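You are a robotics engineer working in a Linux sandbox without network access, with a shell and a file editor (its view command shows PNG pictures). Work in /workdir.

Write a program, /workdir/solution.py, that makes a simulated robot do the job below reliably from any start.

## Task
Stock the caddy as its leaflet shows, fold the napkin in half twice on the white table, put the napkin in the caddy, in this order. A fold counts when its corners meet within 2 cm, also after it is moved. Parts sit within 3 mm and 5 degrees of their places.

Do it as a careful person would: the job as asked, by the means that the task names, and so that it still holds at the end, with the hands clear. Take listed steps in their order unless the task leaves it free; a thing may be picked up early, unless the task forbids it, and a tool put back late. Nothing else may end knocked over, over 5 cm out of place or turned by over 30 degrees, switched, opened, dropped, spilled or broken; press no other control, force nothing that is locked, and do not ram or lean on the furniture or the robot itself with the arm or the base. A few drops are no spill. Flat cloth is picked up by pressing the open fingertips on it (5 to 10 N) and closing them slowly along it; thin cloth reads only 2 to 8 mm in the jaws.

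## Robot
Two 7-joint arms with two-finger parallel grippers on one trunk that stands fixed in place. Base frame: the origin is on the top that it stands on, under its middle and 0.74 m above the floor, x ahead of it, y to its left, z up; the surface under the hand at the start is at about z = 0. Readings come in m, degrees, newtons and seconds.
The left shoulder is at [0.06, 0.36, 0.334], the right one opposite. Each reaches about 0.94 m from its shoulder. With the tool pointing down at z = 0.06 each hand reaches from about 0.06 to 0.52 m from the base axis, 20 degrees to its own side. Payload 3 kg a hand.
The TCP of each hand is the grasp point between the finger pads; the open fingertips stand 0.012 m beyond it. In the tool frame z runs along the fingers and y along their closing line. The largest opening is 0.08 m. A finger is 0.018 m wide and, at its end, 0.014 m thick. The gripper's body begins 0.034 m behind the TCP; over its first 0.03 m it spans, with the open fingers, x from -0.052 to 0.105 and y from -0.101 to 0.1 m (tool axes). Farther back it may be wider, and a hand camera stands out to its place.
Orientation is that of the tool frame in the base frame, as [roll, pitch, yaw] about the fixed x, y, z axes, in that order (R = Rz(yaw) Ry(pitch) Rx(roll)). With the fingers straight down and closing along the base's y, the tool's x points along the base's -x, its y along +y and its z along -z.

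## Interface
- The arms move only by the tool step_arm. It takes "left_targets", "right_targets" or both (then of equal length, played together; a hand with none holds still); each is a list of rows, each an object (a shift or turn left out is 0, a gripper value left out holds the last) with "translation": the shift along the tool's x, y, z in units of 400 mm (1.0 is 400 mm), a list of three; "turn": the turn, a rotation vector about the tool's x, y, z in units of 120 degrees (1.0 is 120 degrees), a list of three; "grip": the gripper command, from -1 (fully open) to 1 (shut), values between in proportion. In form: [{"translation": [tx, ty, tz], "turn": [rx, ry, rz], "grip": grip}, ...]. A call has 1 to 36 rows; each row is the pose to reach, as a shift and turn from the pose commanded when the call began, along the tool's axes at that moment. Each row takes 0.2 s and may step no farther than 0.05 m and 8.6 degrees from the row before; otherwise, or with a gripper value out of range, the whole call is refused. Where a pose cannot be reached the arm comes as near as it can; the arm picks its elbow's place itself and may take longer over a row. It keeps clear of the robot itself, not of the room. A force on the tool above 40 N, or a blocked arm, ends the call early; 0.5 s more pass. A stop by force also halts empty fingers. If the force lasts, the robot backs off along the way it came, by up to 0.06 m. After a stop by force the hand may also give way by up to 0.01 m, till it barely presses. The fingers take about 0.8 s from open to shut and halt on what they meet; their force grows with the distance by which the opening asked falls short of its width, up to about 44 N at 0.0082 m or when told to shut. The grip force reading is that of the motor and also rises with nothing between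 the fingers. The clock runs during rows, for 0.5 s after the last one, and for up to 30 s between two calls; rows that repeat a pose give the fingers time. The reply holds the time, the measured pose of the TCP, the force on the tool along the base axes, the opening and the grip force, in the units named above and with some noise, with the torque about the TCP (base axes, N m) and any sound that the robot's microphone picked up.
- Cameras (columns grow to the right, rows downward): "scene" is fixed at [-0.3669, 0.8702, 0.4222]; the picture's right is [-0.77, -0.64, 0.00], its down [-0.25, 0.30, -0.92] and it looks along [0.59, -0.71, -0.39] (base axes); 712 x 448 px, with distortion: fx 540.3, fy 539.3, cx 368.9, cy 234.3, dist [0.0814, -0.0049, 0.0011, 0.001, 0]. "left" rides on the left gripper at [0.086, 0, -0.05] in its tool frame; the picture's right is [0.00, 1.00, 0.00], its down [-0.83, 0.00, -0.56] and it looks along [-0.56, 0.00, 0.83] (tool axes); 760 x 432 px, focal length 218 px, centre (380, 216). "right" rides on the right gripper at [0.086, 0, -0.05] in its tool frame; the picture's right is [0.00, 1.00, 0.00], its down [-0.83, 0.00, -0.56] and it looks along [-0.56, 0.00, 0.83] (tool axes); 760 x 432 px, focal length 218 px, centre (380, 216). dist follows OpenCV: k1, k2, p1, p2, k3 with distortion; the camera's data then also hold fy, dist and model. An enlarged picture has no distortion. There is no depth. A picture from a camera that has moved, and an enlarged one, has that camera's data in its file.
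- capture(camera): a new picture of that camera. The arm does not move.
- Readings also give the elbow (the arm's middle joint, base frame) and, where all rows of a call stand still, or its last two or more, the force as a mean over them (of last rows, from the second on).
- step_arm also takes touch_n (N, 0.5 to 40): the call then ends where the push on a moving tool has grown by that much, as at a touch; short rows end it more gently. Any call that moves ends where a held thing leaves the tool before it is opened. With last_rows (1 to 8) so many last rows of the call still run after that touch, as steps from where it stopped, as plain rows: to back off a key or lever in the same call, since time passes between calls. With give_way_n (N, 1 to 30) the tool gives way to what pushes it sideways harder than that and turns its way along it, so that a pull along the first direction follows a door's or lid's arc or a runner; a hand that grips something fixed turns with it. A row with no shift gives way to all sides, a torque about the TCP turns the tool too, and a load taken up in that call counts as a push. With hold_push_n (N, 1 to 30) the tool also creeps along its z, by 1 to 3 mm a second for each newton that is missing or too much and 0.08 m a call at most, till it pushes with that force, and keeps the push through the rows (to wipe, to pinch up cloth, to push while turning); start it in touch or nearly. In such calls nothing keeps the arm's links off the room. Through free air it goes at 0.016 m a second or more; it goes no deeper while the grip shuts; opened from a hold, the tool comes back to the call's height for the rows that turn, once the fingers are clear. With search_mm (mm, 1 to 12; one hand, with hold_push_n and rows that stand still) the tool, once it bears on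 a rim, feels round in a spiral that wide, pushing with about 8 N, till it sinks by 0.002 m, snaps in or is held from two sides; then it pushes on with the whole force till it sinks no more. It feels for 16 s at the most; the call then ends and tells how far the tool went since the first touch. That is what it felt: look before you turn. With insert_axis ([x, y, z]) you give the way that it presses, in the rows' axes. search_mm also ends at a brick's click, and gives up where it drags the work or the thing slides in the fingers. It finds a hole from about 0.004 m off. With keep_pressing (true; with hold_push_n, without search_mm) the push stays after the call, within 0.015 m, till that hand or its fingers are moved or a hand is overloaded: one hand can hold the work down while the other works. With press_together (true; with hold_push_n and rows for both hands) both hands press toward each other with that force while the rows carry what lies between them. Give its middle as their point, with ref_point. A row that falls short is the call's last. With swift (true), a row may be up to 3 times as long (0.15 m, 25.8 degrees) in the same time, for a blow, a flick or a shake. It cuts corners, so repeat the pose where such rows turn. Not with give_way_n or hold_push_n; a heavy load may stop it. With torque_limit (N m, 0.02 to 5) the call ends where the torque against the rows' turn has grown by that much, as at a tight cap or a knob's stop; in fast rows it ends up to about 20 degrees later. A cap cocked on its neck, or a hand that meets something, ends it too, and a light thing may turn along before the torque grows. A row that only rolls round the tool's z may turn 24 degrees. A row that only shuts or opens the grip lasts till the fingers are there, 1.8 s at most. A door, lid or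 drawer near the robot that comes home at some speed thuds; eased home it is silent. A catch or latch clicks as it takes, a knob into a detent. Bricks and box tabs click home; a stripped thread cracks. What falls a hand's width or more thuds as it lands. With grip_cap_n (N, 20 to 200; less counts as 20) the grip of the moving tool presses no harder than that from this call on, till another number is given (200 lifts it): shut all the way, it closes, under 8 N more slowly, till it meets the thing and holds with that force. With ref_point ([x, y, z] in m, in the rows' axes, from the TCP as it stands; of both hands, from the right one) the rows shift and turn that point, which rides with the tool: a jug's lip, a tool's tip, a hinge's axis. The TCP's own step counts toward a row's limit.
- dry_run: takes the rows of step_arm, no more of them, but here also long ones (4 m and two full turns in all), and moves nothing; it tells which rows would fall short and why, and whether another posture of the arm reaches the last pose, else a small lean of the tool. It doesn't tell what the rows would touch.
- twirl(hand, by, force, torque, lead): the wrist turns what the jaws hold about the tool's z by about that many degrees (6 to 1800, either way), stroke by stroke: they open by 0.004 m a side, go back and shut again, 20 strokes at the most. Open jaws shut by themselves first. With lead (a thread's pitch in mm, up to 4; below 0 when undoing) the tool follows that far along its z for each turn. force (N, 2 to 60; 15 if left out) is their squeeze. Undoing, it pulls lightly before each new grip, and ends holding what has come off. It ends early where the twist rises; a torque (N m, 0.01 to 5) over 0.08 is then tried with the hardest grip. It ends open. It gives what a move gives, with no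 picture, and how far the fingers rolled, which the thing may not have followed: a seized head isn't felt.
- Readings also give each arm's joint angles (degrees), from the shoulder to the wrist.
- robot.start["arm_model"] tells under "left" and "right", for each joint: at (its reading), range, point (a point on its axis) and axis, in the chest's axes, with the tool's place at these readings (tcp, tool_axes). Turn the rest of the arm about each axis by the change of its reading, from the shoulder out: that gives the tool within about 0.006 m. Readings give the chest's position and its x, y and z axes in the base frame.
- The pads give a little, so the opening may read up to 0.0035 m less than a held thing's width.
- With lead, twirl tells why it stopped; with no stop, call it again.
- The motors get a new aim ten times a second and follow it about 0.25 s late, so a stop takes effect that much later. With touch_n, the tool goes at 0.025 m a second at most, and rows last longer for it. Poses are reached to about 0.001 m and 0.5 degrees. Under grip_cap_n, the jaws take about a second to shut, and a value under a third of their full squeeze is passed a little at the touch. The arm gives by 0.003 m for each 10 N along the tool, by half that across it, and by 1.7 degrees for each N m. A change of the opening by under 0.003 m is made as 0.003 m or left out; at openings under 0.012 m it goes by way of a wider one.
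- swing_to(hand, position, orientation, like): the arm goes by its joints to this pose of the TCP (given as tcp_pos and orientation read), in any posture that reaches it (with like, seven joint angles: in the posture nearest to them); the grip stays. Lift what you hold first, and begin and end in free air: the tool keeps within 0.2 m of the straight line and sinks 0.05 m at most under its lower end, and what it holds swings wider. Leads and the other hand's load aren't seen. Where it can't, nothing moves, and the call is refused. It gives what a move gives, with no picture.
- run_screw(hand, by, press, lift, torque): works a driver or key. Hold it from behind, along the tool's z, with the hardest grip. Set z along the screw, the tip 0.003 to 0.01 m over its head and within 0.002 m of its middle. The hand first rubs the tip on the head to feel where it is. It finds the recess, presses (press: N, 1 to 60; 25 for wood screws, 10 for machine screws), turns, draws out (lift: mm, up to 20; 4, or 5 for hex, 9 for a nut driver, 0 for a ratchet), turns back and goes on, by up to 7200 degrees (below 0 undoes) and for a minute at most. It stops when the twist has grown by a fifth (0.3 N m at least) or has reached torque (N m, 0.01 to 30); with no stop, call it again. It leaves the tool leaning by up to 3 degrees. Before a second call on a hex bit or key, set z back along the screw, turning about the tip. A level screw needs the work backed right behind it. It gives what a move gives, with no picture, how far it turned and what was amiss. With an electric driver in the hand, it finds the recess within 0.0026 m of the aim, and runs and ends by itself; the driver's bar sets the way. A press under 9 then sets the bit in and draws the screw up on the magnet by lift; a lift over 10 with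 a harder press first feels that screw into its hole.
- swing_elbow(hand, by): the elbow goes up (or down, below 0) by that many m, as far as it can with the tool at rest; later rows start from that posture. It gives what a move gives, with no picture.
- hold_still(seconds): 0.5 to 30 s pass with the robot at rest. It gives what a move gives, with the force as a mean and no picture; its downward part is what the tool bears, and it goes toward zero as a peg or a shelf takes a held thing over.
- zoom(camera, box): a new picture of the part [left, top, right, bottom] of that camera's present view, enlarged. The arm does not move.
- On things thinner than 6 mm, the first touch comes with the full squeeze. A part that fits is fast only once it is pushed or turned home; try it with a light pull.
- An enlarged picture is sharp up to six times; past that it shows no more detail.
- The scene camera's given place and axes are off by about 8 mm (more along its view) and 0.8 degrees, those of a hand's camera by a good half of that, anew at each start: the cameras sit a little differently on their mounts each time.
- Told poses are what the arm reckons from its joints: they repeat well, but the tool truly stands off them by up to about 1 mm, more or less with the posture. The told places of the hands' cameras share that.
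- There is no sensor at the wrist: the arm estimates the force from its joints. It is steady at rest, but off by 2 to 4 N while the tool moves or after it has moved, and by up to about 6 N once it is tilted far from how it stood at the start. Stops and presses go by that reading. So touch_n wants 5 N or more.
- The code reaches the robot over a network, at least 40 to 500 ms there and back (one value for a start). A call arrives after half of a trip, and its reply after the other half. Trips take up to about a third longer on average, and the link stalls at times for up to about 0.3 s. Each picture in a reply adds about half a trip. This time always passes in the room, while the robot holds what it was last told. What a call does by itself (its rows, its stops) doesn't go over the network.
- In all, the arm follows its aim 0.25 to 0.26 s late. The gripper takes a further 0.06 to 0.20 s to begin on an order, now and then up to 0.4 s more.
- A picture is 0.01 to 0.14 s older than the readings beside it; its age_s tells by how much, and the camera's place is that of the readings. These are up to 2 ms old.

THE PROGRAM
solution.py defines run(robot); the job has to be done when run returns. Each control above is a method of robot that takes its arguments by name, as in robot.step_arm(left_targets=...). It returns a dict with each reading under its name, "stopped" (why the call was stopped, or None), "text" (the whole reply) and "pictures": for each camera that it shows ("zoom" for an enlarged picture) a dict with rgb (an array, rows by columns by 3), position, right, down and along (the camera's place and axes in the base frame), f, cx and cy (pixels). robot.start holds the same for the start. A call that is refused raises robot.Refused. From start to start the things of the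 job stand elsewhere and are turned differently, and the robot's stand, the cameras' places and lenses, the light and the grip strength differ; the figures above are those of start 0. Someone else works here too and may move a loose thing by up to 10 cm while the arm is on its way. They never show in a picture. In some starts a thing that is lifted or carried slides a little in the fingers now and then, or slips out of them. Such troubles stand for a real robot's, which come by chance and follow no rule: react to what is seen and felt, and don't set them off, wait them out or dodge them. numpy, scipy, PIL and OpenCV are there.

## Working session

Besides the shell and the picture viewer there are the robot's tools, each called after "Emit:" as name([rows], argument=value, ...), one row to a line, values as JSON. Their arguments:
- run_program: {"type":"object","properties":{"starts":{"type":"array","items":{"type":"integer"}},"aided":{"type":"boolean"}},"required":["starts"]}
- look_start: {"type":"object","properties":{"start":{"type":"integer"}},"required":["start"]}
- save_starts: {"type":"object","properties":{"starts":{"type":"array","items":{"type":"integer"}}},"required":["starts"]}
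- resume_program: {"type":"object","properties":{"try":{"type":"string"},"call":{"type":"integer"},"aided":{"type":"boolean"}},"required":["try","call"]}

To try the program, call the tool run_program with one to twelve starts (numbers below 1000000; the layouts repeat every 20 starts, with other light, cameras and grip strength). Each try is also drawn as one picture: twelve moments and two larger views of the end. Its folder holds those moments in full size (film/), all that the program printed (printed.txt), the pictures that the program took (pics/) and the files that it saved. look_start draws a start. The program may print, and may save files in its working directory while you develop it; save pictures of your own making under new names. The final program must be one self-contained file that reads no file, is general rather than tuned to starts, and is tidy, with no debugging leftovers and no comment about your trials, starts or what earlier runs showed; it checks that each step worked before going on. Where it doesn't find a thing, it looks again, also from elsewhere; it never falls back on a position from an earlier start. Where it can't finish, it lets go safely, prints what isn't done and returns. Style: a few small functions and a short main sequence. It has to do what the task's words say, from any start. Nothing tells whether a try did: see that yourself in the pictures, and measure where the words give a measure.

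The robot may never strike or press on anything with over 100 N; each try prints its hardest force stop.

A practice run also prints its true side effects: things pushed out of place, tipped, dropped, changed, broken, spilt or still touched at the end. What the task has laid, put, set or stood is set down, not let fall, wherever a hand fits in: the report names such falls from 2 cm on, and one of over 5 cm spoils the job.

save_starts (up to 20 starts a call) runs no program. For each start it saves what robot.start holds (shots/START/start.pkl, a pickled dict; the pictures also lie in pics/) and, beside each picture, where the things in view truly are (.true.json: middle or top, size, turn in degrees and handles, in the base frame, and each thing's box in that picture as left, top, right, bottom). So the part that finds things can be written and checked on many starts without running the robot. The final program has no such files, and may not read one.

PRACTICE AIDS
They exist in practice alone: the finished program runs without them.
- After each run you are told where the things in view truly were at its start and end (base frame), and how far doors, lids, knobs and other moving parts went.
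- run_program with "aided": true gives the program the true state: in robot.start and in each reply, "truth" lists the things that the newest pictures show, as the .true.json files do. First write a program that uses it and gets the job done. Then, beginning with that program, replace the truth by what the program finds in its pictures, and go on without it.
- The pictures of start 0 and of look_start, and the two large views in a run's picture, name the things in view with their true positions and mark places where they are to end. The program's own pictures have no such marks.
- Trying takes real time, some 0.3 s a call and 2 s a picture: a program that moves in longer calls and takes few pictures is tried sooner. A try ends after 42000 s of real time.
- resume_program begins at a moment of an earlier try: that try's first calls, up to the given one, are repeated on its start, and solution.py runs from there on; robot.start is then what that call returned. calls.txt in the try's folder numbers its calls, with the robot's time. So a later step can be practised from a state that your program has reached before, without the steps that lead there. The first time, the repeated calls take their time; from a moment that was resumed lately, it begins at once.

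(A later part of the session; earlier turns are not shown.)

```bash
cd /workdir; ls; ls runs | tail -15; wc -l src/*; cat build.sh
```

```text
__pycache__
an.py
build.sh
chk.py
cones.py
cs.sh
dry.py
e.py
ev.sh
exp
fv.py
jl.py
k1.py
k2.py
k3.py
k4.py
kin.py
leaf.py
lg.py
lg2.py
mont.py
names.py
nb.py
off.py
oh.py
oor.py
p.sh
pics
pr.sh
ps.py
pv.py
raw.py
rs.sh
runs
sh.sh
shots
show.py
slips.py
solution.py
sq.py
src
src_bak_ctx11
src_bak_ctx14
src_bak_ctx15
src_bak_ctx16
src_bak_ctx17
src_bak_ctx18
st.py
start0
strain.py
sub.py
t1.py
t16.py
t17.py
t18.py
t19.py
t2.py
t20.py
t21.py
t22.py
t23.py
t24.py
t25.py
t26.py
t27.py
t3.py
tools_truth.py
v1.py
v2.py
var.sh
view
viz.py
105_start62
106_start62
107_start62
108_start66
108_start67
108_start68
108_start69
108_start70
108_start71
108_start72
108_start73
108_start74
108_start75
108_start76
108_start77
  235 src/10_motion.py
   79 src/20_sight.py
   53 src/30_parts.py
  110 src/35_partsight.py
  230 src/40_stock.py
   83 src/50_clothsight.py
  487 src/60_cloth.py
 1277 total
#!/bin/bash
cat src/[0-8]*.py exp/dev.py "$@" > solution.py && python3 -m py_compile solution.py && date
```

```bash
cd /workdir; for d in runs/108_start*; do echo "== $d"; grep -E "GAPS|TROUBLE|TIME" $d/printed.txt | cut -c1-200; done
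```

```text
== runs/108_start66
   GAPS fold1 {'01': 26, '23': 15}
   GAPS fold1b {'01': 25, '23': 12}
   GAPS fold2 {'01': 27, '02': 7, '03': 8, '12': 33, '13': 34, '23': 1}
   GAPS fold3 {'01': 27, '02': 8, '03': 8, '12': 32, '13': 32, '23': 1}
   GAPS pinch {'01': 29, '02': 2, '03': 2, '12': 29, '13': 31, '23': 2}
   GAPS gate {'01': 28, '02': 2, '03': 2, '12': 28, '13': 30, '23': 3}
   GAPS in {'01': 23, '02': 5, '03': 2, '12': 20, '13': 24, '23': 5}
   GAPS TRAY {'01': 23, '02': 5, '03': 1, '12': 20, '13': 24, '23': 5}
TIME 936.4 None
TROUBLE the napkin is not in sight
   GAPS fetch {'12': 67, '13': 77, '23': 20}
== runs/108_start67
   GAPS fold1 {'01': 9, '23': 9}
   GAPS fold1b {'01': 7, '23': 8}
   GAPS fold2 {'01': 16, '02': 17, '03': 14, '12': 14, '13': 8, '23': 7}
   GAPS fold3 {'01': 16, '02': 16, '03': 14, '12': 13, '13': 8, '23': 7}
   GAPS pinch {'01': 15, '02': 16, '03': 14, '12': 12, '13': 8, '23': 7}
   GAPS gate {'01': 15, '02': 17, '03': 14, '12': 13, '13': 7, '23': 8}
   GAPS in {'01': 11, '02': 13, '03': 11, '12': 13, '13': 8, '23': 5}
   GAPS TRAY {'01': 12, '02': 13, '03': 11, '12': 13, '13': 8, '23': 5}
TIME 614.2 [-0.0172 -0.0425 -0.0258  0.0103]
TROUBLE the napkin is not in sight
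   GAPS fetch {'01': 61, '02': 119, '23': 47}
TROUBLE the napkin cannot be handled where it lies
TROUBLE the napkin cannot be handled where it lies
TROUBLE the napkin cannot be handled where it lies
   GAPS fold1 {'01': 3, '23': 2}
== runs/108_start68
   GAPS fold1 {'01': 12, '23': 7}
   GAPS fold1b {'01': 10, '23': 6}
   GAPS fold2 {'01': 12, '02': 13, '03': 13, '12': 1, '13': 5, '23': 7}
   GAPS fold3 {'01': 12, '02': 13, '03': 13, '12': 2, '13': 6, '23': 7}
   GAPS pinch {'01': 9, '02': 17, '03': 14, '12': 11, '13': 10, '23': 7}
   GAPS gate {'01': 8, '02': 14, '03': 12, '12': 9, '13': 9, '23': 7}
   GAPS in {'01': 11, '02': 12, '03': 13, '12': 10, '13': 9, '23': 3}
   GAPS TRAY {'01': 11, '02': 12, '03': 12, '12': 10, '13': 9, '23': 3}
TIME 693.0 None
TROUBLE the napkin is not in sight
   GAPS fetch {'01': 18, '23': 69}
   GAPS fold1 {'01': 9, '23': 6}
   GAPS fold1b {'01': 8, '23': 6}
   GAPS fold2 {'01': 29, '02': 52, '03': 34, '12': 31, '13': 20, '23': 18}
TROUBLE a move ended early: stopped in row 12 (right hand): the force on the tool passed its limit at 45 N (the readings are from after the stop) (hand on the other arm); the commanded pose is now the
TROUBLE swing_to was refused: it found no way there; nothing moved
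TROUBLE the napkin cannot be handled where it lies
TROUBLE the napkin cannot be handled where it lies
TROUBLE the napkin is not between the fingers
== runs/108_start69
   GAPS fold1 {'01': 14, '23': 26}
   GAPS fold1b {'01': 14, '23': 26}
   GAPS fold2 {'01': 14, '02': 16, '03': 25, '12': 6, '13': 26, '23': 26}
   GAPS fold3 {'01': 15, '02': 16, '03': 25, '12': 6, '13': 27, '23': 26}
   GAPS pinch {'01': 14, '02': 16, '03': 24, '12': 6, '13': 25, '23': 26}
   GAPS gate {'01': 14, '02': 15, '03': 23, '12': 6, '13': 25, '23': 25}
   GAPS in {'01': 10, '02': 14, '03': 13, '12': 8, '13': 7, '23': 5}
   GAPS TRAY {'01': 11, '02': 14, '03': 13, '12': 8, '13': 6, '23': 5}
TIME 655.1 [-0.014  -0.0415 -0.0249  0.0027]
TROUBLE the napkin is not in sight
   GAPS fetch {'01': 50, '02': 117, '12': 83, '13': 102, '23': 71}
TROUBLE the napkin cannot be handled where it lies
TROUBLE the napkin cannot be handled where it lies
TROUBLE the napkin cannot be handled where it lies
TROUBLE the napkin cannot be handled where it lies
TROUBLE the napkin cannot be handled where it lies
TROUBLE the napkin cannot be handled where it lies
TROUBLE the napkin cannot be handled where it lies
== runs/108_start70
   GAPS fold1 {'01': 11, '23': 10}
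   GAPS fold1b {'01': 12, '23': 10}
   GAPS fold2 {'01': 12, '02': 17, '03': 13, '12': 10, '13': 9, '23': 9}
   GAPS fold3 {'01': 12, '02': 16, '03': 13, '12': 10, '13': 9, '23': 10}
TROUBLE the napkin is not between the fingers
   GAPS fold3 {'01': 11, '02': 16, '03': 12, '12': 10, '13': 9, '23': 10}
TROUBLE the napkin is not between the fingers
   GAPS fold3 {'01': 12, '02': 16, '03': 12, '12': 10, '13': 9, '23': 10}
   GAPS pinch {'01': 9, '02': 15, '03': 10, '12': 12, '13': 9, '23': 10}
   GAPS gate {'01': 10, '02': 16, '03': 12, '12': 13, '13': 11, '23': 10}
   GAPS in {'01': 9, '02': 18, '03': 14, '12': 17, '13': 15, '23': 5}
   GAPS TRAY {'01': 9, '02': 18, '03': 15, '12': 18, '13': 16, '23': 5}
TIME 642.1 [-0.0107 -0.046  -0.0262  0.0101]
TROUBLE the napkin is not in sight
   GAPS fetch {'01': 84, '03': 84}
TROUBLE the napkin cannot be handled where it lies
TROUBLE the napkin cannot be handled where it lies
   GAPS fold1 {'03': 8, '12': 14}
   GAPS fold1b {'03': 9, '12': 15}
TROUBLE the right arm cannot make a move safely
TROUBLE the napkin is not between the fingers
== runs/108_start71
TROUBLE the napkin cannot be handled where it lies
TROUBLE the napkin cannot be handled where it lies
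TROUBLE the napkin cannot be handled where it lies
   GAPS fold1 {'03': 11, '12': 19}
   GAPS fold1b {'03': 9, '12': 20}
   GAPS fold2 {'01': 14, '02': 9, '03': 4, '12': 20, '13': 10, '23': 13}
   GAPS fold3 {'01': 14, '02': 10, '03': 5, '12': 20, '13': 9, '23': 14}
   GAPS pinch {'01': 16, '02': 15, '03': 5, '12': 19, '13': 11, '23': 16}
   GAPS gate {'01': 15, '02': 12, '03': 5, '12': 18, '13': 10, '23': 14}
   GAPS in {'01': 20, '02': 10, '03': 4, '12': 21, '13': 15, '23': 11}
   GAPS TRAY {'01': 20, '02': 8, '03': 5, '12': 20, '13': 15, '23': 10}
TIME 854.3 [-0.0219 -0.0232 -0.0427 -0.0101]
TROUBLE the napkin is not in sight
   GAPS fetch {'01': 107, '02': 94, '03': 31, '12': 26, '13': 102, '23': 94}
TROUBLE the napkin cannot be handled where it lies
TROUBLE the napkin cannot be handled where it lies
TROUBLE the napkin cannot be handled where it lies
TROUBLE the napkin cannot be handled where it lies
TROUBLE the napkin cannot be handled where it lies
TROUBLE the napkin cannot be handled where it lies
TROUBLE the napkin cannot be handled where it lies
TROUBLE the napkin cannot be handled where it lies
== runs/108_start72
TROUBLE a move ended early: stopped in row 4 (right hand): the held thing left the tool; the commanded pose is now the measured one
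   GAPS fold1 {'01': 17, '23': 9}
   GAPS fold1b {'01': 8, '23': 9}
   GAPS fold2 {'01': 2, '02': 15, '03': 13, '12': 15, '13': 12, '23': 8}
   GAPS fold3 {'01': 2, '02': 15, '03': 13, '12': 14, '13': 12, '23': 7}
   GAPS pinch {'01': 4, '02': 21, '03': 18, '12': 19, '13': 16, '23': 7}
   GAPS gate {'01': 7, '02': 23, '03': 21, '12': 19, '13': 16, '23': 6}
   GAPS in {'01': 5, '02': 16, '03': 15, '12': 20, '13': 18, '23': 2}
   GAPS TRAY {'01': 6, '02': 15, '03': 14, '12': 20, '13': 18, '23': 2}
TIME 775.7 [ 0.0013 -0.053  -0.0222  0.0056]
TROUBLE the napkin is not in sight
   GAPS fetch {'01': 14, '03': 66, '13': 79}
TROUBLE the napkin cannot be handled where it lies
TROUBLE the napkin cannot be handled where it lies
TROUBLE the napkin cannot be handled where it lies
TROUBLE swing_to was refused: it found no way there; nothing moved
== runs/108_start73
   GAPS fold1 {'01': 1, '23': 7}
   GAPS fold1b {'01': 1, '23': 5}
   GAPS fold2 {'01': 1, '02': 9, '03': 20, '12': 9, '13': 19, '23': 29}
   GAPS fold3 {'01': 1, '02': 9, '03': 20, '12': 9, '13': 19, '23': 29}
   GAPS pinch {'01': 1, '02': 8, '03': 20, '12': 8, '13': 19, '23': 28}
   GAPS gate {'01': 1, '02': 8, '03': 21, '12': 9, '13': 20, '23': 29}
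   GAPS in {'01': 2, '02': 4, '03': 21, '12': 3, '13': 19, '23': 17}
   GAPS TRAY {'01': 2, '02': 4, '03': 21, '12': 3, '13': 19, '23': 17}
TIME 645.9 [-0.0118 -0.0345 -0.0275 -0.0024]
TROUBLE the napkin is not in sight
   GAPS fetch {'23': 31}
   GAPS fold1 {'01': 6, '23': 10}
   GAPS fold1b {'01': 6, '23': 10}
   GAPS fold2 {'01': 5, '02': 21, '03': 7, '12': 23, '13': 8, '23': 19}
   GAPS fold3 {'01': 5, '02': 21, '03': 7, '12': 23, '13': 8, '23': 20}
   GAPS pinch {'01': 5, '02': 22, '03': 7, '12': 23, '13': 7, '23': 20}
   GAPS gate {'01': 5, '02': 24, '03': 7, '12': 26, '13': 7, '23': 21}
   GAPS in {'01': 5, '02': 21, '03': 10, '12': 24, '13': 9, '23': 20}
   GAPS TRAY {'01': 4, '02': 20, '03': 9, '12': 23, '13': 9, '23': 20}
TIME 1101.2 [-0.0154 -0.0408 -0.0208  0.0091]
TROUBLE the napkin is not in sight
TROUBLE the napkin is not between the fingers
TROUBLE the napkin is not in sight
== runs/108_start74
   GAPS fold1 {'01': 7, '23': 5}
   GAPS fold1b {'01': 6, '23': 5}
   GAPS fold2 {'01': 5, '02': 8, '03': 7, '12': 7, '13': 8, '23': 5}
   GAPS fold3 {'01': 5, '02': 9, '03': 7, '12': 7, '13': 8, '23': 5}
   GAPS pinch {'01': 5, '02': 9, '03': 7, '12': 7, '13': 8, '23': 5}
   GAPS gate {'01': 6, '02': 9, '03': 5, '12': 7, '13': 8, '23': 5}
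   GAPS in {'01': 8, '02': 9, '03': 8, '12': 4, '13': 6, '23': 2}
   GAPS TRAY {'01': 8, '02': 9, '03': 9, '12': 4, '13': 6, '23': 2}
TIME 674.6 [-0.0117 -0.0429 -0.0218  0.0072]
TROUBLE the napkin is not in sight
   GAPS fetch {'01': 58, '02': 74, '03': 87, '12': 89, '13': 76, '23': 35}
TROUBLE the napkin cannot be handled where it lies
TROUBLE the napkin cannot be handled where it lies
TROUBLE the napkin cannot be handled where it lies
TROUBLE swing_to was refused: it found no way there; nothing moved
TROUBLE a move ended early: out of reach
TROUBLE a move ended early: out of reach
== runs/108_start75
TROUBLE the napkin cannot be handled where it lies
   GAPS fold1 {'03': 10, '12': 8}
   GAPS fold1b {'03': 11, '12': 8}
   GAPS fold2 {'01': 4, '02': 6, '03': 3, '12': 7, '13': 4, '23': 5}
   GAPS fold3 {'01': 4, '02': 6, '03': 3, '12': 8, '13': 4, '23': 6}
   GAPS pinch {'01': 4, '02': 7, '03': 3, '12': 8, '13': 4, '23': 4}
   GAPS gate {'01': 4, '02': 8, '03': 3, '12': 9, '13': 5, '23': 5}
   GAPS in {'01': 11, '02': 7, '03': 3, '12': 13, '13': 12, '23': 4}
   GAPS TRAY {'01': 12, '02': 8, '03': 4, '12': 14, '13': 13, '23': 4}
TIME 777.6 [-0.0083 -0.0324 -0.0311 -0.0207]
TROUBLE the napkin is not in sight
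   GAPS fetch {'01': 36, '03': 100}
TROUBLE the napkin cannot be handled where it lies
TROUBLE the napkin cannot be handled where it lies
TROUBLE a move ended early: out of reach
TROUBLE a move ended early: out of reach
== runs/108_start76
TROUBLE the napkin cannot be handled where it lies
   GAPS fold1 {'03': 7, '12': 24}
   GAPS fold1b {'03': 6, '12': 23}
   GAPS fold2 {'01': 19, '02': 14, '03': 8, '12': 22, '13': 22, '23': 9}
   GAPS fold3 {'01': 19, '02': 15, '03': 8, '12': 24, '13': 23, '23': 9}
   GAPS pinch {'01': 18, '02': 15, '03': 9, '12': 22, '13': 22, '23': 9}
   GAPS gate {'01': 17, '02': 17, '03': 11, '12': 24, '13': 21, '23': 9}
   GAPS in {'01': 16, '02': 19, '03': 13, '12': 21, '13': 18, '23': 9}
   GAPS TRAY {'01': 16, '02': 19, '03': 13, '12': 21, '13': 18, '23': 9}
TIME 856.7 [-0.0073 -0.042  -0.0225  0.0091]
TROUBLE the napkin is not in sight
   GAPS fetch {'01': 30, '03': 97, '13': 111, '23': 112}
TROUBLE the napkin cannot be handled where it lies
TROUBLE swing_to was refused: it found no way there; nothing moved
TROUBLE the napkin cannot be handled where it lies
TROUBLE the napkin cannot be handled where it lies
TROUBLE the napkin cannot be handled where it lies
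== runs/108_start77
   GAPS fold1 {'01': 1, '23': 6}
   GAPS fold1b {'01': 2, '23': 5}
   GAPS fold2 {'01': 3, '02': 7, '03': 21, '12': 6, '13': 20, '23': 19}
   GAPS fold3 {'01': 3, '02': 7, '03': 21, '12': 7, '13': 20, '23': 18}
   GAPS pinch {'01': 3, '02': 6, '03': 22, '12': 5, '13': 20, '23': 19}
   GAPS gate {'01': 2, '02': 7, '03': 22, '12': 6, '13': 21, '23': 18}
   GAPS in {'01': 3, '02': 8, '03': 27, '12': 5, '13': 24, '23': 20}
   GAPS TRAY {'01': 3, '02': 9, '03': 27, '12': 6, '13': 24, '23': 20}
TIME 732.7 [-0.0058 -0.0317 -0.0419 -0.0019]
TROUBLE the napkin is not in sight
   GAPS fetch {'02': 98, '03': 39, '12': 116, '23': 80}
TROUBLE a move ended early: out of reach
```

```bash
cd /workdir; cat src/10_motion.py src/20_sight.py src/50_clothsight.py
```

```text
"""Stocks the table caddy as its leaflet shows, folds the napkin in half twice and lays it in the caddy."""
from collections import namedtuple
from contextlib import suppress
from itertools import product

import cv2
import numpy as np
from scipy import ndimage
from scipy.optimize import least_squares
from scipy.spatial.distance import cdist
from scipy.spatial.transform import Rotation

SIDE = {"left": 1, "right": -1}
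UP = np.array([0.0, 0.0, 1.0])
WIDEST = 0.08
FLIP = Rotation.from_euler("y", 180, degrees=True)


class Trouble(Exception):
    """A step did not work."""


def at(spot, z):
    return np.array([spot[0], spot[1], z], float)


def towards(degrees):
    angle = np.radians(degrees)
    return np.stack([np.cos(angle), np.sin(angle)], -1)


def heading(vector):
    return np.degrees(np.arctan2(vector[1], vector[0]))


def length(vector):
    return np.linalg.norm(vector, axis=-1)


def wrapped(degrees, middle=0.0, period=360.0):
    return (degrees - middle + period / 2) % period - period / 2 + middle


# ---------------------------------------------------------------- arms

class Pose(namedtuple("Pose", "x y z yaw tilt lean", defaults=(0.0, 0.0))):
    """Fingers down. Yaw 0 has the camera on the robot's side, tilt raises the camera, lean tips the hand sideways."""

    @classmethod
    def of(cls, place, turn):
        return cls(*place, *(turn * FLIP).as_euler("xyz", degrees=True)[::-1])

    @property
    def place(self):
        return np.array(self[:3])

    @property
    def spot(self):
        return np.array(self[:2])

    @property
    def turn(self):
        return Rotation.from_euler("xyz", [self.lean, self.tilt, self.yaw], degrees=True) * FLIP

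    def height(self, z):
        return self._replace(z=z)

    def shifted(self, across=(0.0, 0.0), up=0.0):
        return self._replace(x=self.x + across[0], y=self.y + across[1], z=self.z + up)

    def leaning(self, bearing, angle):
        """The same place, with the wrist tipped by that angle towards the bearing."""
        tipping = Rotation.from_rotvec(at(angle * towards(bearing + 90), 0), degrees=True)
        return Pose.of(self.place, tipping * self.turn)


class Linkage:
    """One arm's kinematics, to tell beforehand what posture a move leads to."""

    def __init__(self, hand, start):
        self.side = SIDE[hand]
        self.model = {key: np.array(value) for key, value in start["arm_model"][hand].items()}
        self.chest = np.array(start["chest position"]), np.array(start["chest axes"]).T
        self.shoulder = (self.chest[0] + self.chest[1] @ self.model["point"][0])[:2]

    def forward(self, joints):
        model, (shift, turn), axes, points = self.model, self.chest, [], []
        spins = Rotation.from_rotvec(model["axis"] * (joints - model["at"])[:, None], degrees=True).as_matrix()
        for axis, point, spin in zip(model["axis"], model["point"], spins):
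            axes.append(turn @ axis)
            points.append(turn @ point + shift)
            shift, turn = shift + turn @ (point - spin @ point), turn @ spin
        return turn @ model["tcp"] + shift, turn @ model["tool_axes"].T, np.array(axes), np.array(points)

    def solve(self, joints, pose, rounds=3):
        joints, place, turn = np.array(joints, float), pose.place, pose.turn.as_matrix()
        for _ in range(rounds):
            tcp, tool, axes, points = self.forward(joints)
            miss = np.r_[place - tcp, Rotation.from_matrix(turn @ tool.T).as_rotvec()]
            slope = np.vstack([np.cross(axes, tcp - points).T, axes.T])
            step = np.degrees(slope.T @ np.linalg.solve(slope @ slope.T + 1e-5 * np.eye(6), miss))
            joints += step / max(1.0, np.abs(step).max() / 20)
        return joints

    def middle_yaw(self, spot):
        return heading(spot - self.shoulder) + self.side * self.model["range"][6].mean()

    def unwound(self, pose):
        """The same pose with its yaw counted the way round that the wrist can turn."""
        return pose._replace(yaw=wrapped(pose.yaw, self.middle_yaw(pose.spot)))

    def easy_posture(self, pose):
        """Joint angles for a pose with the elbow straight up."""
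        pose, bearing = self.unwound(pose), heading(pose.spot - self.shoulder)
        joints = np.array([-self.side * bearing, 10, 0, 120, 0, 50, self.side * (pose.yaw - bearing)])
        for _ in range(4):
            joints[0], joints[2] = joints[0] + joints[2] / 2, joints[2] / 2
            joints = self.solve(joints, pose, 5)
        return joints

    def follows(self, joints, poses, spare=-6.0):
        """Whether the arm gets through the poses with its joints off their ends and its elbow tucked in."""
        low, high = self.model["range"].T
        for pose in poses:
            joints = self.solve(joints, pose)
            tcp, _, _, points = self.forward(joints)
            if (length(tcp - pose.place) > 0.003 or min(*(joints - low), *(high - joints)) < spare
                    or self.side * (points[3][1] - self.shoulder[1]) > 0.17):
                return False
        return True


def between(routes, speed=0.2, ease=1):
    """Cuts routes of equally many poses, one for each hand, into rows. Changes of pace take ease rows."""
    routes = np.array(routes, float).swapaxes(0, 1)
    rows = [routes[0]] * (ease - 1)
    for first, last in zip(routes, routes[1:]):
        step = last - first
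        turn = np.hypot(np.abs(step[:, 3]) + np.abs(step[:, 5]), step[:, 4])
        count = int(max(length(step[:, :3]).max() / (0.2 * speed), turn.max() / 7.5)) + 1
        rows += [first + step * (row + 1) / count for row in range(count)]
    rows += [routes[-1]] * (ease - 1)
    rows = [np.mean(rows[row:row + ease], 0) for row in range(len(rows) - ease + 1)]
    return [[Pose(*pose) for pose in track] for track in np.swapaxes(rows, 0, 1)]


class Arms:
    """The robot's controls in base coordinates, with its newest readings."""

    def __init__(self, robot):
        self.robot = robot
        self.now = dict(robot.start)
        self.links = {hand: Linkage(hand, robot.start) for hand in SIDE}
        self.mount = np.zeros(6)
        self.failed_spots = []

    def call(self, name, **arguments):
        try:
            reply = getattr(self.robot, name)(**arguments)
        except self.robot.Refused as refusal:
            raise Trouble(f"{name} was refused: {refusal}") from None
        self.now.update(reply)
        return reply

    def pose(self, hand):
        turn = Rotation.from_euler("xyz", self.now[hand + "_orientation"], degrees=True)
        return self.links[hand].unwound(Pose.of(self.now[hand + "_tcp_pos"], turn))

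    def gap(self, hand):
        return self.now[hand + "_finger_gap"]

    def rows(self, hand, poses, gaps):
        here = self.pose(hand)
        back = here.turn.inv()
        rows = [{"translation": (back.apply(pose.place - here.place) / 0.4).tolist(),
                 "turn": ((back * pose.turn).as_rotvec(degrees=True) / 120).tolist()} for pose in poses]
        for row, gap in zip(rows, gaps):
            row["grip"] = float(np.clip(1 - 2 * gap / WIDEST, -1, 1))
        return rows

    def prepare(self, hand, track):
        """Makes sure that the arm can follow the track, if need be by raising an elbow that has drifted aside."""
        if not self.links[hand].follows(self.now[hand + "_joint angles"], track):
            self.call("swing_elbow", hand=hand, by=0.1)
            print('   elbow',hand,np.round(self.now[hand + "_joint angles"]).astype(int).tolist()) #DEBUG
            if not self.links[hand].follows(self.now[hand + "_joint angles"], track):
                raise Trouble(f"the {hand} arm cannot make a move safely")

    def travel(self, routes, speed=0.2, ease=1, gap=None, **options):
        """Takes the hands together through their poses on straight lines."""
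        if not routes:
            return None
        lines = [[self.pose(hand), *map(self.links[hand].unwound, route)] for hand, route in routes.items()]
        tracks = dict(zip(routes, between(lines, speed, ease)))
        for hand, track in tracks.items():
            self.prepare(hand, track)
        for first in range(0, len(track), 36):
            reply = self.call("step_arm", **options, **{
                hand + "_targets": self.rows(hand, track[first:first + 36], [] if gap is None else [gap])
                for hand, track in tracks.items()})
            if "out of reach" in reply["text"] or reply["stopped"] and "touch_n" not in options:
                raise Trouble(f"a move ended early: {reply['stopped'] or 'out of reach'}")
            if reply["stopped"]:
                break
        return reply

    def move(self, hand, *route, **options):
        return self.travel({hand: route}, **options)

    def settle(self, hand, *route, **options):
        """A move that takes out what the arm falls short by at its end."""
        if len(route) > 1 or length(self.pose(hand).place - route[0].place) > 0.002:
            self.move(hand, *route, **options)
        for _ in range(2):
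            if length(self.pose(hand).spot - route[-1].spot) > 0.0004:
                self.move(hand, route[-1])

    def swing(self, hand, pose):
        """Goes through free air by the joints, which also brings the elbow back up, or else on a straight line."""
        try:
            self.call("swing_to", hand=hand, position=pose.place.tolist(),
                      orientation=pose.turn.as_euler("xyz", degrees=True).tolist(),
                      like=self.links[hand].easy_posture(pose).tolist())
        except Trouble:
            self.move(hand, pose)
        if length(self.pose(hand).place - pose.place) > 0.01:
            raise Trouble(f"the {hand} arm did not get where it was sent")

    def grip(self, hands, gaps, shifts=0.0, rises=0.0, leans=0.0, **options):
        """Works the jaws, a row for each gap, with a small move of the hand to go with each."""
        moves = np.zeros((len(gaps), 6))
        moves[:, :2], moves[:, 2], moves[:, 5] = shifts, rises, leans
        return self.call("step_arm", **options, **{
            hand + "_targets": self.rows(hand, [Pose(*pose) for pose in self.pose(hand) + moves], gaps)
            for hand in hands})


# ---------------------------------------------------------------- sight

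EYE = np.array([0.086, 0.0, -0.05])
EYE_AXES = np.array([[0.0, 1.0, 0.0], [-0.827, 0.0, -0.562], [-0.562, 0.0, 0.827]])
FOCAL, FRAME = 218, np.array([760, 432])


class View:
    """A hand camera's picture. The mount is the camera's shift and turn from its told pose, in its own axes."""

    def __init__(self, picture, mount):
        self.rgb = np.asarray(picture["rgb"], np.float32)
        self.white = np.median(self.rgb[self.rgb[..., 2] >= np.percentile(self.rgb[..., 2], 85)], 0)
        self.told = np.array(picture["position"]), np.array([picture[key] for key in ("right", "down", "along")])
        self.focal, self.centre = picture["f"], np.array([picture["cx"], picture["cy"]])
        self.remount(mount)

    def remount(self, mount):
        place, axes = self.told
        self.place = place + mount[:3] @ axes
        self.axes = Rotation.from_rotvec(mount[3:]).as_matrix() @ axes

    def pixels(self, points):
        seen = (points - self.place) @ self.axes.T
        return seen[..., :2] / np.maximum(seen[..., 2:], 1e-3) * self.focal + self.centre

    def spots(self, pixels, z):
        """Where the rays through these pixels meet a level plane."""
        rays = (pixels - self.centre) / self.focal @ self.axes[:2] + self.axes[2]
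        return self.place[:2] + rays[..., :2] * ((z - self.place[2]) / rays[..., 2])[..., None]


class Chart:
    """A level plane of a view redrawn from straight above, rows along x and columns along y."""

    def __init__(self, view, middle, reach, z, step=0.001):
        self.origin, self.step = np.asarray(middle) - reach, step
        count = int(2 * reach / step) + 1
        self.grid = self.origin + step * np.dstack(np.indices((count, count)))
        pixels = view.pixels(np.dstack([self.grid, np.full((count, count), z)]))
        self.rgb = cv2.remap(view.rgb, pixels.astype(np.float32), None, cv2.INTER_LINEAR)
        self.logs = np.log((cv2.GaussianBlur(self.rgb, (0, 0), 1) + 6) / (view.white + 6))

    @property
    def shades(self):
        """Red over green, green over blue and brightness, as logarithms that are zero for white."""
        return np.dstack([-np.diff(self.logs), self.logs[..., 1]])

    def outline(self, mask):
        contours, _ = cv2.findContours(mask.astype(np.uint8), cv2.RETR_EXTERNAL, cv2.CHAIN_APPROX_NONE)
        return self.origin + self.step * max(contours, key=cv2.contourArea)[:, 0, ::-1]

    def read(self, layer, spots):
        cells = np.clip(np.round((spots - self.origin) / self.step).astype(int), 0, len(layer) - 1)
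        return layer[cells[..., 0], cells[..., 1]]


def disc(radius):
    return cv2.getStructuringElement(cv2.MORPH_ELLIPSE, (2 * radius + 1,) * 2)


def opened(mask, radius):
    return cv2.morphologyEx(mask.astype(np.uint8), cv2.MORPH_OPEN, disc(radius))


def closed(mask, radius):
    return cv2.morphologyEx(mask.astype(np.uint8), cv2.MORPH_CLOSE, disc(radius))


def look(arms, middle, reach, z):
    """The right hand's picture of a level disc, enlarged as far as that allows."""
    pose = arms.pose("right")
    rim = np.array([at(middle + reach * way, z) for way in towards(np.arange(0, 360, 15))])
    seen = (pose.turn.inv().apply(rim - pose.place) - EYE) @ EYE_AXES.T
    pixels = np.clip(seen[:, :2] / np.maximum(seen[:, 2:], 0.01) * FOCAL + FRAME / 2, 0, FRAME).round()
    reply = arms.call("zoom", camera="right", box=[int(edge) for edge in (*pixels.min(0), *pixels.max(0))])
    return View(reply["pictures"]["zoom"], arms.mount)


# ---------------------------------------------------------------- seeing the napkin

CLOTH, CHECKS = 0.33, 0.029
Edge = namedtuple("Edge", "spot inward merit")


class Napkin:
    """The checked cloth as it lies in a chart. Its outline runs anticlockwise."""

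    def __init__(self, chart, within=True, faintest=0.09):
        red, yellow, _ = np.moveaxis(chart.shades, 2, 0)
        self.chart, dye = chart, within * (red - 0.6 * np.maximum(yellow, 0))
        patches, count = ndimage.label(closed(opened(dye > faintest, 1), 10))
        checks = ndimage.sum_labels(dye > 0.5, patches, np.arange(count + 1))
        if checks[1:].max(initial=0) < 1000:
            raise Trouble("the napkin is not in sight")
        self.mask = ndimage.binary_fill_holes(patches == 1 + checks[1:].argmax())
        self.outline = chart.outline(self.mask)
        self.spots, self.shade = chart.grid[self.mask], chart.logs[self.mask][:, 1]
        self.area, self.middle = len(self.spots) * chart.step ** 2, self.spots.mean(0)
        self.heaped = self.area < 0.53 * CLOTH ** 2

    def nearest(self, spots):
        return self.outline[length(self.outline - spots[..., None, :]).argmin(-1)]

    def weave(self, spot, bearing):
        """How clearly the checks near a spot run along and across the bearing, as they do along a hem."""
        near = length(self.spots - spot) < 0.045
        spots, shade = self.spots[near][::3], self.shade[near][::3]
        bearings = bearing + np.arange(-9, 10, 3)
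        waves = [np.exp(2j * np.pi / CHECKS * spots @ towards(bearings + side).T) for side in (0, 90)]
        return np.abs((shade - shade.mean()) @ waves).min(0).max() / (len(shade) * shade.std())

    def tips(self):
        """The outline's sharp points. The merit is high at the cloth's own corners."""
        around = towards(np.arange(0, 360, 5)) * np.array([0.02, 0.028, 0.036])[:, None, None]
        covered = self.chart.read(self.mask, self.outline[:, None, None] + around)
        angles = 360 * covered.mean((1, 2))
        tips = []
        for index in np.argsort(angles)[:np.sum(angles < 150)]:
            spot, inward = self.outline[index], heading(around[covered[index]].sum(0))
            if all(length(spot - tip.spot) > 0.03 for tip in tips):
                tips.append(Edge(spot, inward, self.weave(spot, inward + 45) - abs(angles[index] - 88) / 150))
        return tips

    def edges(self):
        """Spots all along the outline. The merit is high at hems and low at folds."""
        chords = np.roll(self.outline, -30, 0) - np.roll(self.outline, 30, 0)
        return [Edge(spot, heading(chord) + 90, self.weave(spot, heading(chord)))
                for spot, chord in zip(self.outline[::8], chords[::8])]

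    def sides(self):
        """Both ends of each straight stretch of the outline, the longest first."""
        ends = cv2.approxPolyDP(np.float32(self.outline), 0.025, True)[:, 0].astype(float)
        return sorted(zip(ends, np.roll(ends, -1, 0)), key=lambda side: -length(side[1] - side[0]))

    def overhang(self, corner, bearing):
        """Above zero where the checks show that a strip's upper ply sits askew, its hem shifted along the bearing."""
        along, inward = towards(bearing + np.array([0, 90])) @ (self.spots - corner).T
        waves = [(self.shade[band] - self.shade[band].mean())
                 @ np.exp(2j * np.pi / CHECKS * (along[band] - along[band].mean()))
                 for band in (np.abs(inward - 0.029) < 0.021, np.abs(inward - 0.12) < 0.021)]
        return np.angle(waves[0] / waves[1])

    def bears(self, grasp):
        """Whether both fingertips would stand on cloth."""
        pads = np.array(list(product((-0.007, 0.007), (-0.029, -0.02, 0.02, 0.029))))
        return self.chart.read(self.mask, grasp.spot + pads @ towards(grasp.yaw + np.array([0, 90]))).all()

    def frame(self, bearing):
        """The corners where four lines along its edges meet, anticlockwise from the near right one."""
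        middle, size, angle = cv2.minAreaRect(np.float32(self.outline))
        shares = (self.outline - middle) @ towards(np.array([angle, angle + 90])).T / size
        sectors = angle + heading(shares.T)
        lines = []
        for outward in wrapped(angle, bearing, 90) + np.array([180, 270, 0, 90]):
            edge = np.float32(1000 * self.outline[np.abs(wrapped(sectors - outward)) < 40])
            way, through = cv2.fitLine(edge, cv2.DIST_HUBER, 0, 0, 0).reshape(2, 2) / 1000
            lines.append(np.cross(at(through, 1), at(way, 0)))
        corners = np.cross(lines, np.roll(lines, -1, 0))
        return corners[:, :2] / corners[:, 2:]
```

```bash
cd /workdir; sed -n 1,260p src/60_cloth.py
```

```text
# ---------------------------------------------------------------- handling the napkin

# The part of the table that both hands reach, the heading along which they draw the cloth side by side,
# and the bounds that they keep to while they work on it.
BENCH, AHEAD = np.array([0.38, -0.135]), 40
BOUNDS = np.float32([(0.12, -0.2), (0.3, -0.4), (0.78, -0.4), (0.78, -0.06), (0.54, -0.045), (0.54, 0.165), (0.12, 0.165)])
BENCH_AXES = towards(np.array([AHEAD, AHEAD + 90]))
ASIDE = {"left": Pose(0.33, 0.14, 0.25, -45), "right": Pose(0.5, -0.5, 0.24, 0)}
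OVERVIEW = Pose(0.51, -0.21, 0.29, 0, 30)
TURNTABLE, STRIP_MIDDLE, STRIP_BEARING = np.array([0.36, -0.175]), np.array([0.42, -0.165]), 135
ANCHOR, LAUNCH, LAUNCH_BEARING = np.array([0.18, -0.04]), np.array([0.385, -0.01]), 80
# The right hand's way over the rim and into the tray's far corner, from the tray's middle and in the caddy's axes.
TOW = [Pose(0.025, 0.24, 0.03, 82, 10, 10), Pose(0.016, 0.17, 0.05, 82, 10, 10), Pose(0.003, 0.04, 0.05, 78, 15, 10),
       Pose(-0.02, -0.06, 0.04, 62, 20, 10), Pose(-0.07, -0.074, 0.028, 52, 20, 5)]
SKIM, PLEAT, HANG, TAB = 0.019, 0.049, 0.145, 0.043
STRIP, SQUARE = ((0.14, 0.182), (0.29, 0.36), 0.03), ((0.13, 0.2), (0.13, 0.2), 0.03)
OPEN_HAND = hand_points(WIDEST)


def bench(ahead, left):
    return BENCH + (ahead, left) @ BENCH_AXES


def see_napkin(arms):
    arms.swing("right", OVERVIEW)
    return Napkin(Chart(look(arms, BENCH, 0.28, 0), BENCH, 0.3, 0.002))


def see_tray(arms, caddy):
    """The napkin in or near the tray. The row of holes is left out of the picture, since the sauce is red too."""
    arms.move("right", Pose(*caddy.spot((0.06, 0.02)), 0.25, 0, 30))
    middle = caddy.spot(TRAY_MIDDLE)
    chart = Chart(look(arms, middle, 0.2, TRAY_FLOOR), middle, 0.2, TRAY_FLOOR + 0.004, 0.002)
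    return Napkin(chart, caddy.beyond(chart.grid, np.array([0.16, 0.34]), (0.172, 0)) > 0, 0.18)


def eased(arms, hand, grasp):
    """Near its own shoulder an arm cannot press lightly, so the wrist is tipped away from it as far as needed."""
    outward = grasp.spot - arms.links[hand].shoulder
    tilt = 280 * max(0.445 - length(outward), 0) / np.cos(np.radians(grasp.yaw - heading(outward)))
    return grasp._replace(tilt=tilt)


def clear_of_left(arms, grasp):
    """Whether the right hand and forearm would keep off the left hand."""
    left, forearm = arms.pose("left"), np.linspace(arms.links["right"].shoulder, grasp.spot)
    hands = [pose.place + pose.turn.apply(OPEN_HAND) for pose in (left, grasp)]
    return cdist(*hands).min() > 0.06 and length(forearm - left.spot).min() > 0.115


def workable(arms, hand, grasp):
    """Whether the hand has room for a pinch, at a spot where none has just failed."""
    links, alone = arms.links[hand], arms.gap("left") > 0.03
    spots = (grasp.place + grasp.turn.apply(OPEN_HAND))[:, :2]
    return (-14 < grasp.tilt < 37 and length(grasp.spot - links.shoulder) < 0.76
            and abs(wrapped(grasp.yaw - links.middle_yaw(grasp.spot))) < (155 if alone else 120)
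            and all(length(grasp.spot - spot) > 0.05 for spot in arms.failed_spots[-4:])
            and all(cv2.pointPolygonTest(BOUNDS, spot, False) > 0 for spot in spots)
            and (alone or clear_of_left(arms, grasp)))


def first_workable(arms, hand, napkin, grasps):
    grasps = (eased(arms, hand, grasp) for grasp in grasps if napkin.bears(grasp))
    return next((grasp for grasp in grasps if workable(arms, hand, grasp)), None)


def check_hold(arms, hands):
    if not all(0.0011 < arms.gap(hand) < 0.02 for hand in hands):
        raise Trouble("the napkin is not between the fingers")


def shut(arms, hands, rise, thickest):
    """Eases off the table and shuts the jaws. Where the cloth halts them early, they bite again."""
    gap = max(map(arms.gap, hands))
    arms.grip(hands, [gap, gap, gap / 2, 0], rises=rise)
    for wider in (0.004, 0.004, 0.008):
        loose = [hand for hand in hands if arms.now[hand + "_grasp_force"] < 13 or arms.gap(hand) > thickest]
        if loose:
            print('   reshut',[(h,arms.gap(h),arms.now[h+'_grasp_force']) for h in loose]) #DEBUG
            arms.grip(loose, [max(map(arms.gap, loose)) + wider])
            arms.grip(loose, [0])
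    print('   pinch',*[(h,vu(arms.pose(h).spot),round(arms.pose(h).yaw),round(arms.pose(h).tilt),arms.gap(h),round(arms.now[h+'_grasp_force'])) for h in hands],round(arms.now['time_s'])) #DEBUG
    check_hold(arms, hands)


def straddle(step, gap):
    """The lean that puts the right fingertip so much lower than the left one."""
    return np.degrees(step / (gap + 0.014))


def stroke(arms, hands, widths, pinning=(0.0, 0.0), step=0.0):
    """Works the jaws through the widths with the fingertips pressed on the cloth. The pinning finger stays put."""
    gaps = np.r_[[widths[0]] * 4, np.linspace(*widths, int(np.ptp(widths) / 0.0036) + 2)]
    shifts, leans = np.outer(gaps[0] - gaps, pinning) / 2, straddle(step, gaps) - straddle(step, gaps[0])
    down = arms.pose([*hands][-1]).turn.inv().apply(-UP).tolist()
    stopped = arms.grip(hands, gaps, shifts, 0.0, leans, hold_push_n=8, insert_axis=down)["stopped"]
    if stopped and "left the tool" not in stopped:
        raise Trouble(f"a pinch ended early: {stopped}")
    return stopped


def skimming(grasp):
    """The pose in which the fingertips pass just over cloth that lies at the grasp's height."""
    return grasp.shifted(up=SKIM + abs(grasp.tilt) / 10000)


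def gather(arms, grasps, wide, thickest=0.006, **options):
    """Pushes up a pleat and takes hold of it."""
    arms.travel({hand: [skimming(grasp)] for hand, grasp in grasps.items()})
    for _ in range(3):
        stopped = stroke(arms, grasps, (wide, 0.013), **options)
        wide = max(map(arms.gap, grasps))
        if wide < 0.022:
            break
    shut(arms, grasps, 0.0015 if stopped else 0.004, thickest)


def hover(arms, grasps, gap):
    if None in grasps.values():
        raise Trouble("the napkin cannot be handled where it lies")
    for hand, grasp in grasps.items():
        arms.swing(hand, grasp.height(0.13))
    arms.travel({hand: [grasp.height(0.045)] for hand, grasp in grasps.items()}, gap=gap)


def pinch(arms, grasps):
    arms.failed_spots += [grasp.spot for grasp in grasps.values() if grasp]
    hover(arms, grasps, PLEAT)
    gather(arms, grasps, PLEAT)
    arms.failed_spots.clear()


def trail(arms, ends, bearing, steps, **options):
    """Moves the cloth along the bearing by steps that are given as distances behind and above the ends."""
    arms.travel({hand: [end.shifted(-back * towards(bearing), up) for back, up in steps]
                 for hand, end in ends.items()}, **options)
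    check_hold(arms, ends)


def lay_halves(arms, ends, bearing, hang=HANG):
    """Lays down cloth that hangs in two halves. A calm, shallow landing keeps their hems from tucking under."""
    trail(arms, ends, bearing, [(hang + 0.09, hang + 0.03)], speed=0.14, ease=3)
    landing = [(hang + 0.08, hang + 0.01), (hang - 0.03, hang - 0.03), (0.02, 0.012), (0, 0)]
    trail(arms, ends, bearing, landing, speed=0.11, ease=3)
    cz(arms,'landed') #DEBUG
    lay_over(arms, SIDE, bearing, 0.05)


def span(arms):
    return length(arms.pose("left").place - arms.pose("right").place)


def abreast(arms, middle, z, bearing, apart):
    """Where both hands get when they move as one, to face the bearing on either side of a spot."""
    turn = wrapped(bearing + 90 - heading(arms.pose("left").spot - arms.pose("right").spot))
    return {hand: Pose(*(middle + side * apart / 2 * towards(bearing + 90)), z, arms.pose(hand).yaw + turn)
            for hand, side in SIDE.items()}


def lift(arms, middle, z, bearing, apart):
    """Raises both hands. They keep their distance while they turn to face the bearing."""
    left, right = map(arms.pose, SIDE)
    facing = wrapped(heading(left.spot - right.spot) - 90, bearing)
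    halfway = abreast(arms, (left.spot + right.spot) / 4 + middle / 2, z / 2 + 0.04, (facing + bearing) / 2, apart)
    arms.travel({hand: [arms.pose(hand).shifted(up=0.06), halfway[hand], pose]
                 for hand, pose in abreast(arms, middle, z, bearing, apart).items()}, speed=0.16, ease=3)
    check_hold(arms, SIDE)


def lay_taut(arms, z, releasing, shaking=True):
    """Pulls the cloth taut between the hands, swings its lower edge out and draws it towards the robot."""
    aloft = bench(0.085, -0.01), 0.35, AHEAD
    lift(arms, *aloft, np.clip(0.225, span(arms) - 0.015, span(arms)))
    arms.travel({hand: [pose] for hand, pose in abreast(arms, *aloft, 0.44).items()}, speed=0.02, touch_n=7)
    print('   taut %.3f'%span(arms),[round(float(arms.now[h+'_ft_force'][:2]@BENCH_AXES[1])) for h in SIDE]) #DEBUG
    apart = span(arms) - 0.007
    if shaking:
        arms.travel({hand: [pose] + [pose.shifted(up=0.06), pose.shifted(up=-0.06)] * 4 + [pose] * 5
                     for hand, pose in abreast(arms, *aloft, apart - 0.008).items()}, speed=0.7, swift=True)
    slant = np.interp(apart, (0.305, 0.335), (0, 1))
    bearing, hang = AHEAD + 18 * slant, 0.265 - 0.05 * slant
    end = bench(0.11 * slant - 0.115, -0.167 - 0.075 * slant) + apart / 2 * towards(bearing + 90)
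    landing = [(hang, hang + 0.04), (hang - 0.04, hang - 0.025), (0.02, 0.012), (0, 0)]
    trail(arms, abreast(arms, end, max(z, 0.022 + 0.03 * slant), bearing, apart), bearing + 180, landing, speed=0.18)
    lay_over(arms, releasing, bearing + 180, 0.035)
    let_go(arms, releasing)


def lay_over(arms, hands, bearing, sweep):
    """The jaws open, and the rear finger tips the standing pleat over ahead."""
    shifts = np.outer([0.005, 0.015, 0.025, (0.015 + sweep) / 2, sweep], towards(bearing))
    arms.grip(hands, [0.02, 0.04, 0.04, 0.04, 0.04], shifts, [0, 0, 0.002, 0.008, 0.02])


def let_go(arms, hands):
    """Sets down what the hands hold and raises them."""
    holding = [hand for hand in hands if arms.gap(hand) < 0.03]
    astray = {hand: arms.pose(hand) for hand in holding if max(arms.pose(hand)[1:3]) > 0.08}
    with suppress(Trouble):
        arms.travel({hand: [pose._replace(y=min(pose.y, 0.05), z=0.06)] for hand, pose in astray.items()}, speed=0.12)
    if holding:
        arms.grip(holding, [0.04], rises=0.004)
    low = {hand: arms.pose(hand) for hand in hands if arms.pose(hand).z < 0.12}
    outward = np.clip(max([0, *((BENCH - pose.spot) @ BENCH_AXES[0] - 0.05 for pose in low.values())]), 0, 0.08)
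    arms.travel({hand: [pose.height(0.05)] for hand, pose in low.items() if pose.z < 0.04})
    with suppress(Trouble):
        arms.travel({hand: [pose.shifted(up=0.04), pose.shifted(outward * BENCH_AXES[0]).height(0.15)]
                     for hand, pose in low.items()}, gap=WIDEST)


def stand_back(arms):
    """Frees both hands and takes the left one out of the picture."""
    let_go(arms, SIDE)
    way = ASIDE["left"].spot - arms.pose("left").spot
    with suppress(Trouble):
        if span(arms) < 0.2:
            arms.move("left", arms.pose("left").shifted(0.45 * way, 0.03))
    if length(arms.pose("left").place - ASIDE["left"].place) > 0.01:
        arms.swing("left", ASIDE["left"])


def edge_grasps(hand, edges, score, turns=(0, 180)):
    """Pinches that close along the outline, the best first."""
    return [Pose(*(edge.spot + 0.015 * towards(edge.inward)), 0,
                 (edge.inward if hand == "left" else wrapped(edge.inward, 60, 180)) + turn)
            for edge in sorted(edges, key=score, reverse=True) for turn in turns]


def draw_out(arms, heaped):
    """Trails the cloth over the table from the left hand. A heap first hangs, so that its lowest corner comes last."""
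    yaw = AHEAD - 90
    route = [arms.pose("left").height(0.07)]
    if heaped:
        far = Pose(*bench(0.01, -0.165), 0.475, yaw).leaning(AHEAD + 90, 25)
        arms.move("left", route.pop().height(0.13), far.shifted(0.015 * BENCH_AXES[1]))
        arms.move("left", far, speed=0.01)
    route += [Pose(*bench(0.115, 0.22), 0.09, yaw), Pose(*bench(0.135, 0.27), 0.08, yaw - 20)]
    arms.move("left", *route, speed=0.14)
    check_hold(arms, ["left"])


def corner_grasps(hand, napkin, tips):
    """Pinches along the hems next to each of the corners in turn."""
    edges = napkin.edges()
    return [grasp for tip in tips for grasp in edge_grasps(
        hand, [edge for edge in edges if 0.028 < length(edge.spot - tip.spot) < 0.065],
        lambda edge: edge.merit - 4 * length(edge.spot - tip.spot))]


def first_hold(arms, napkin):
    """A corner for the left hand, the leftmost one if the cloth lies open, or else an outlying piece of hem."""
    pull = BENCH_AXES[1] * (0 if napkin.heaped else 3)
    tips = sorted((tip for tip in napkin.tips() if tip.merit > 0.2), key=lambda tip: -tip.merit - tip.spot @ pull)
    across = [Pose(*(tip.spot + depth * towards(tip.inward)), 0, tip.inward + turn)
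              for tip, depth, turn in product(tips, (0.04, 0.052), (0, 180)) if napkin.area < 0.3 * CLOTH ** 2]
    hems = edge_grasps("left", napkin.edges(), lambda edge: edge.merit + 2 * length(edge.spot - napkin.middle))
    return first_workable(arms, "left", napkin, across + corner_grasps("left", napkin, tips) + hems)
```

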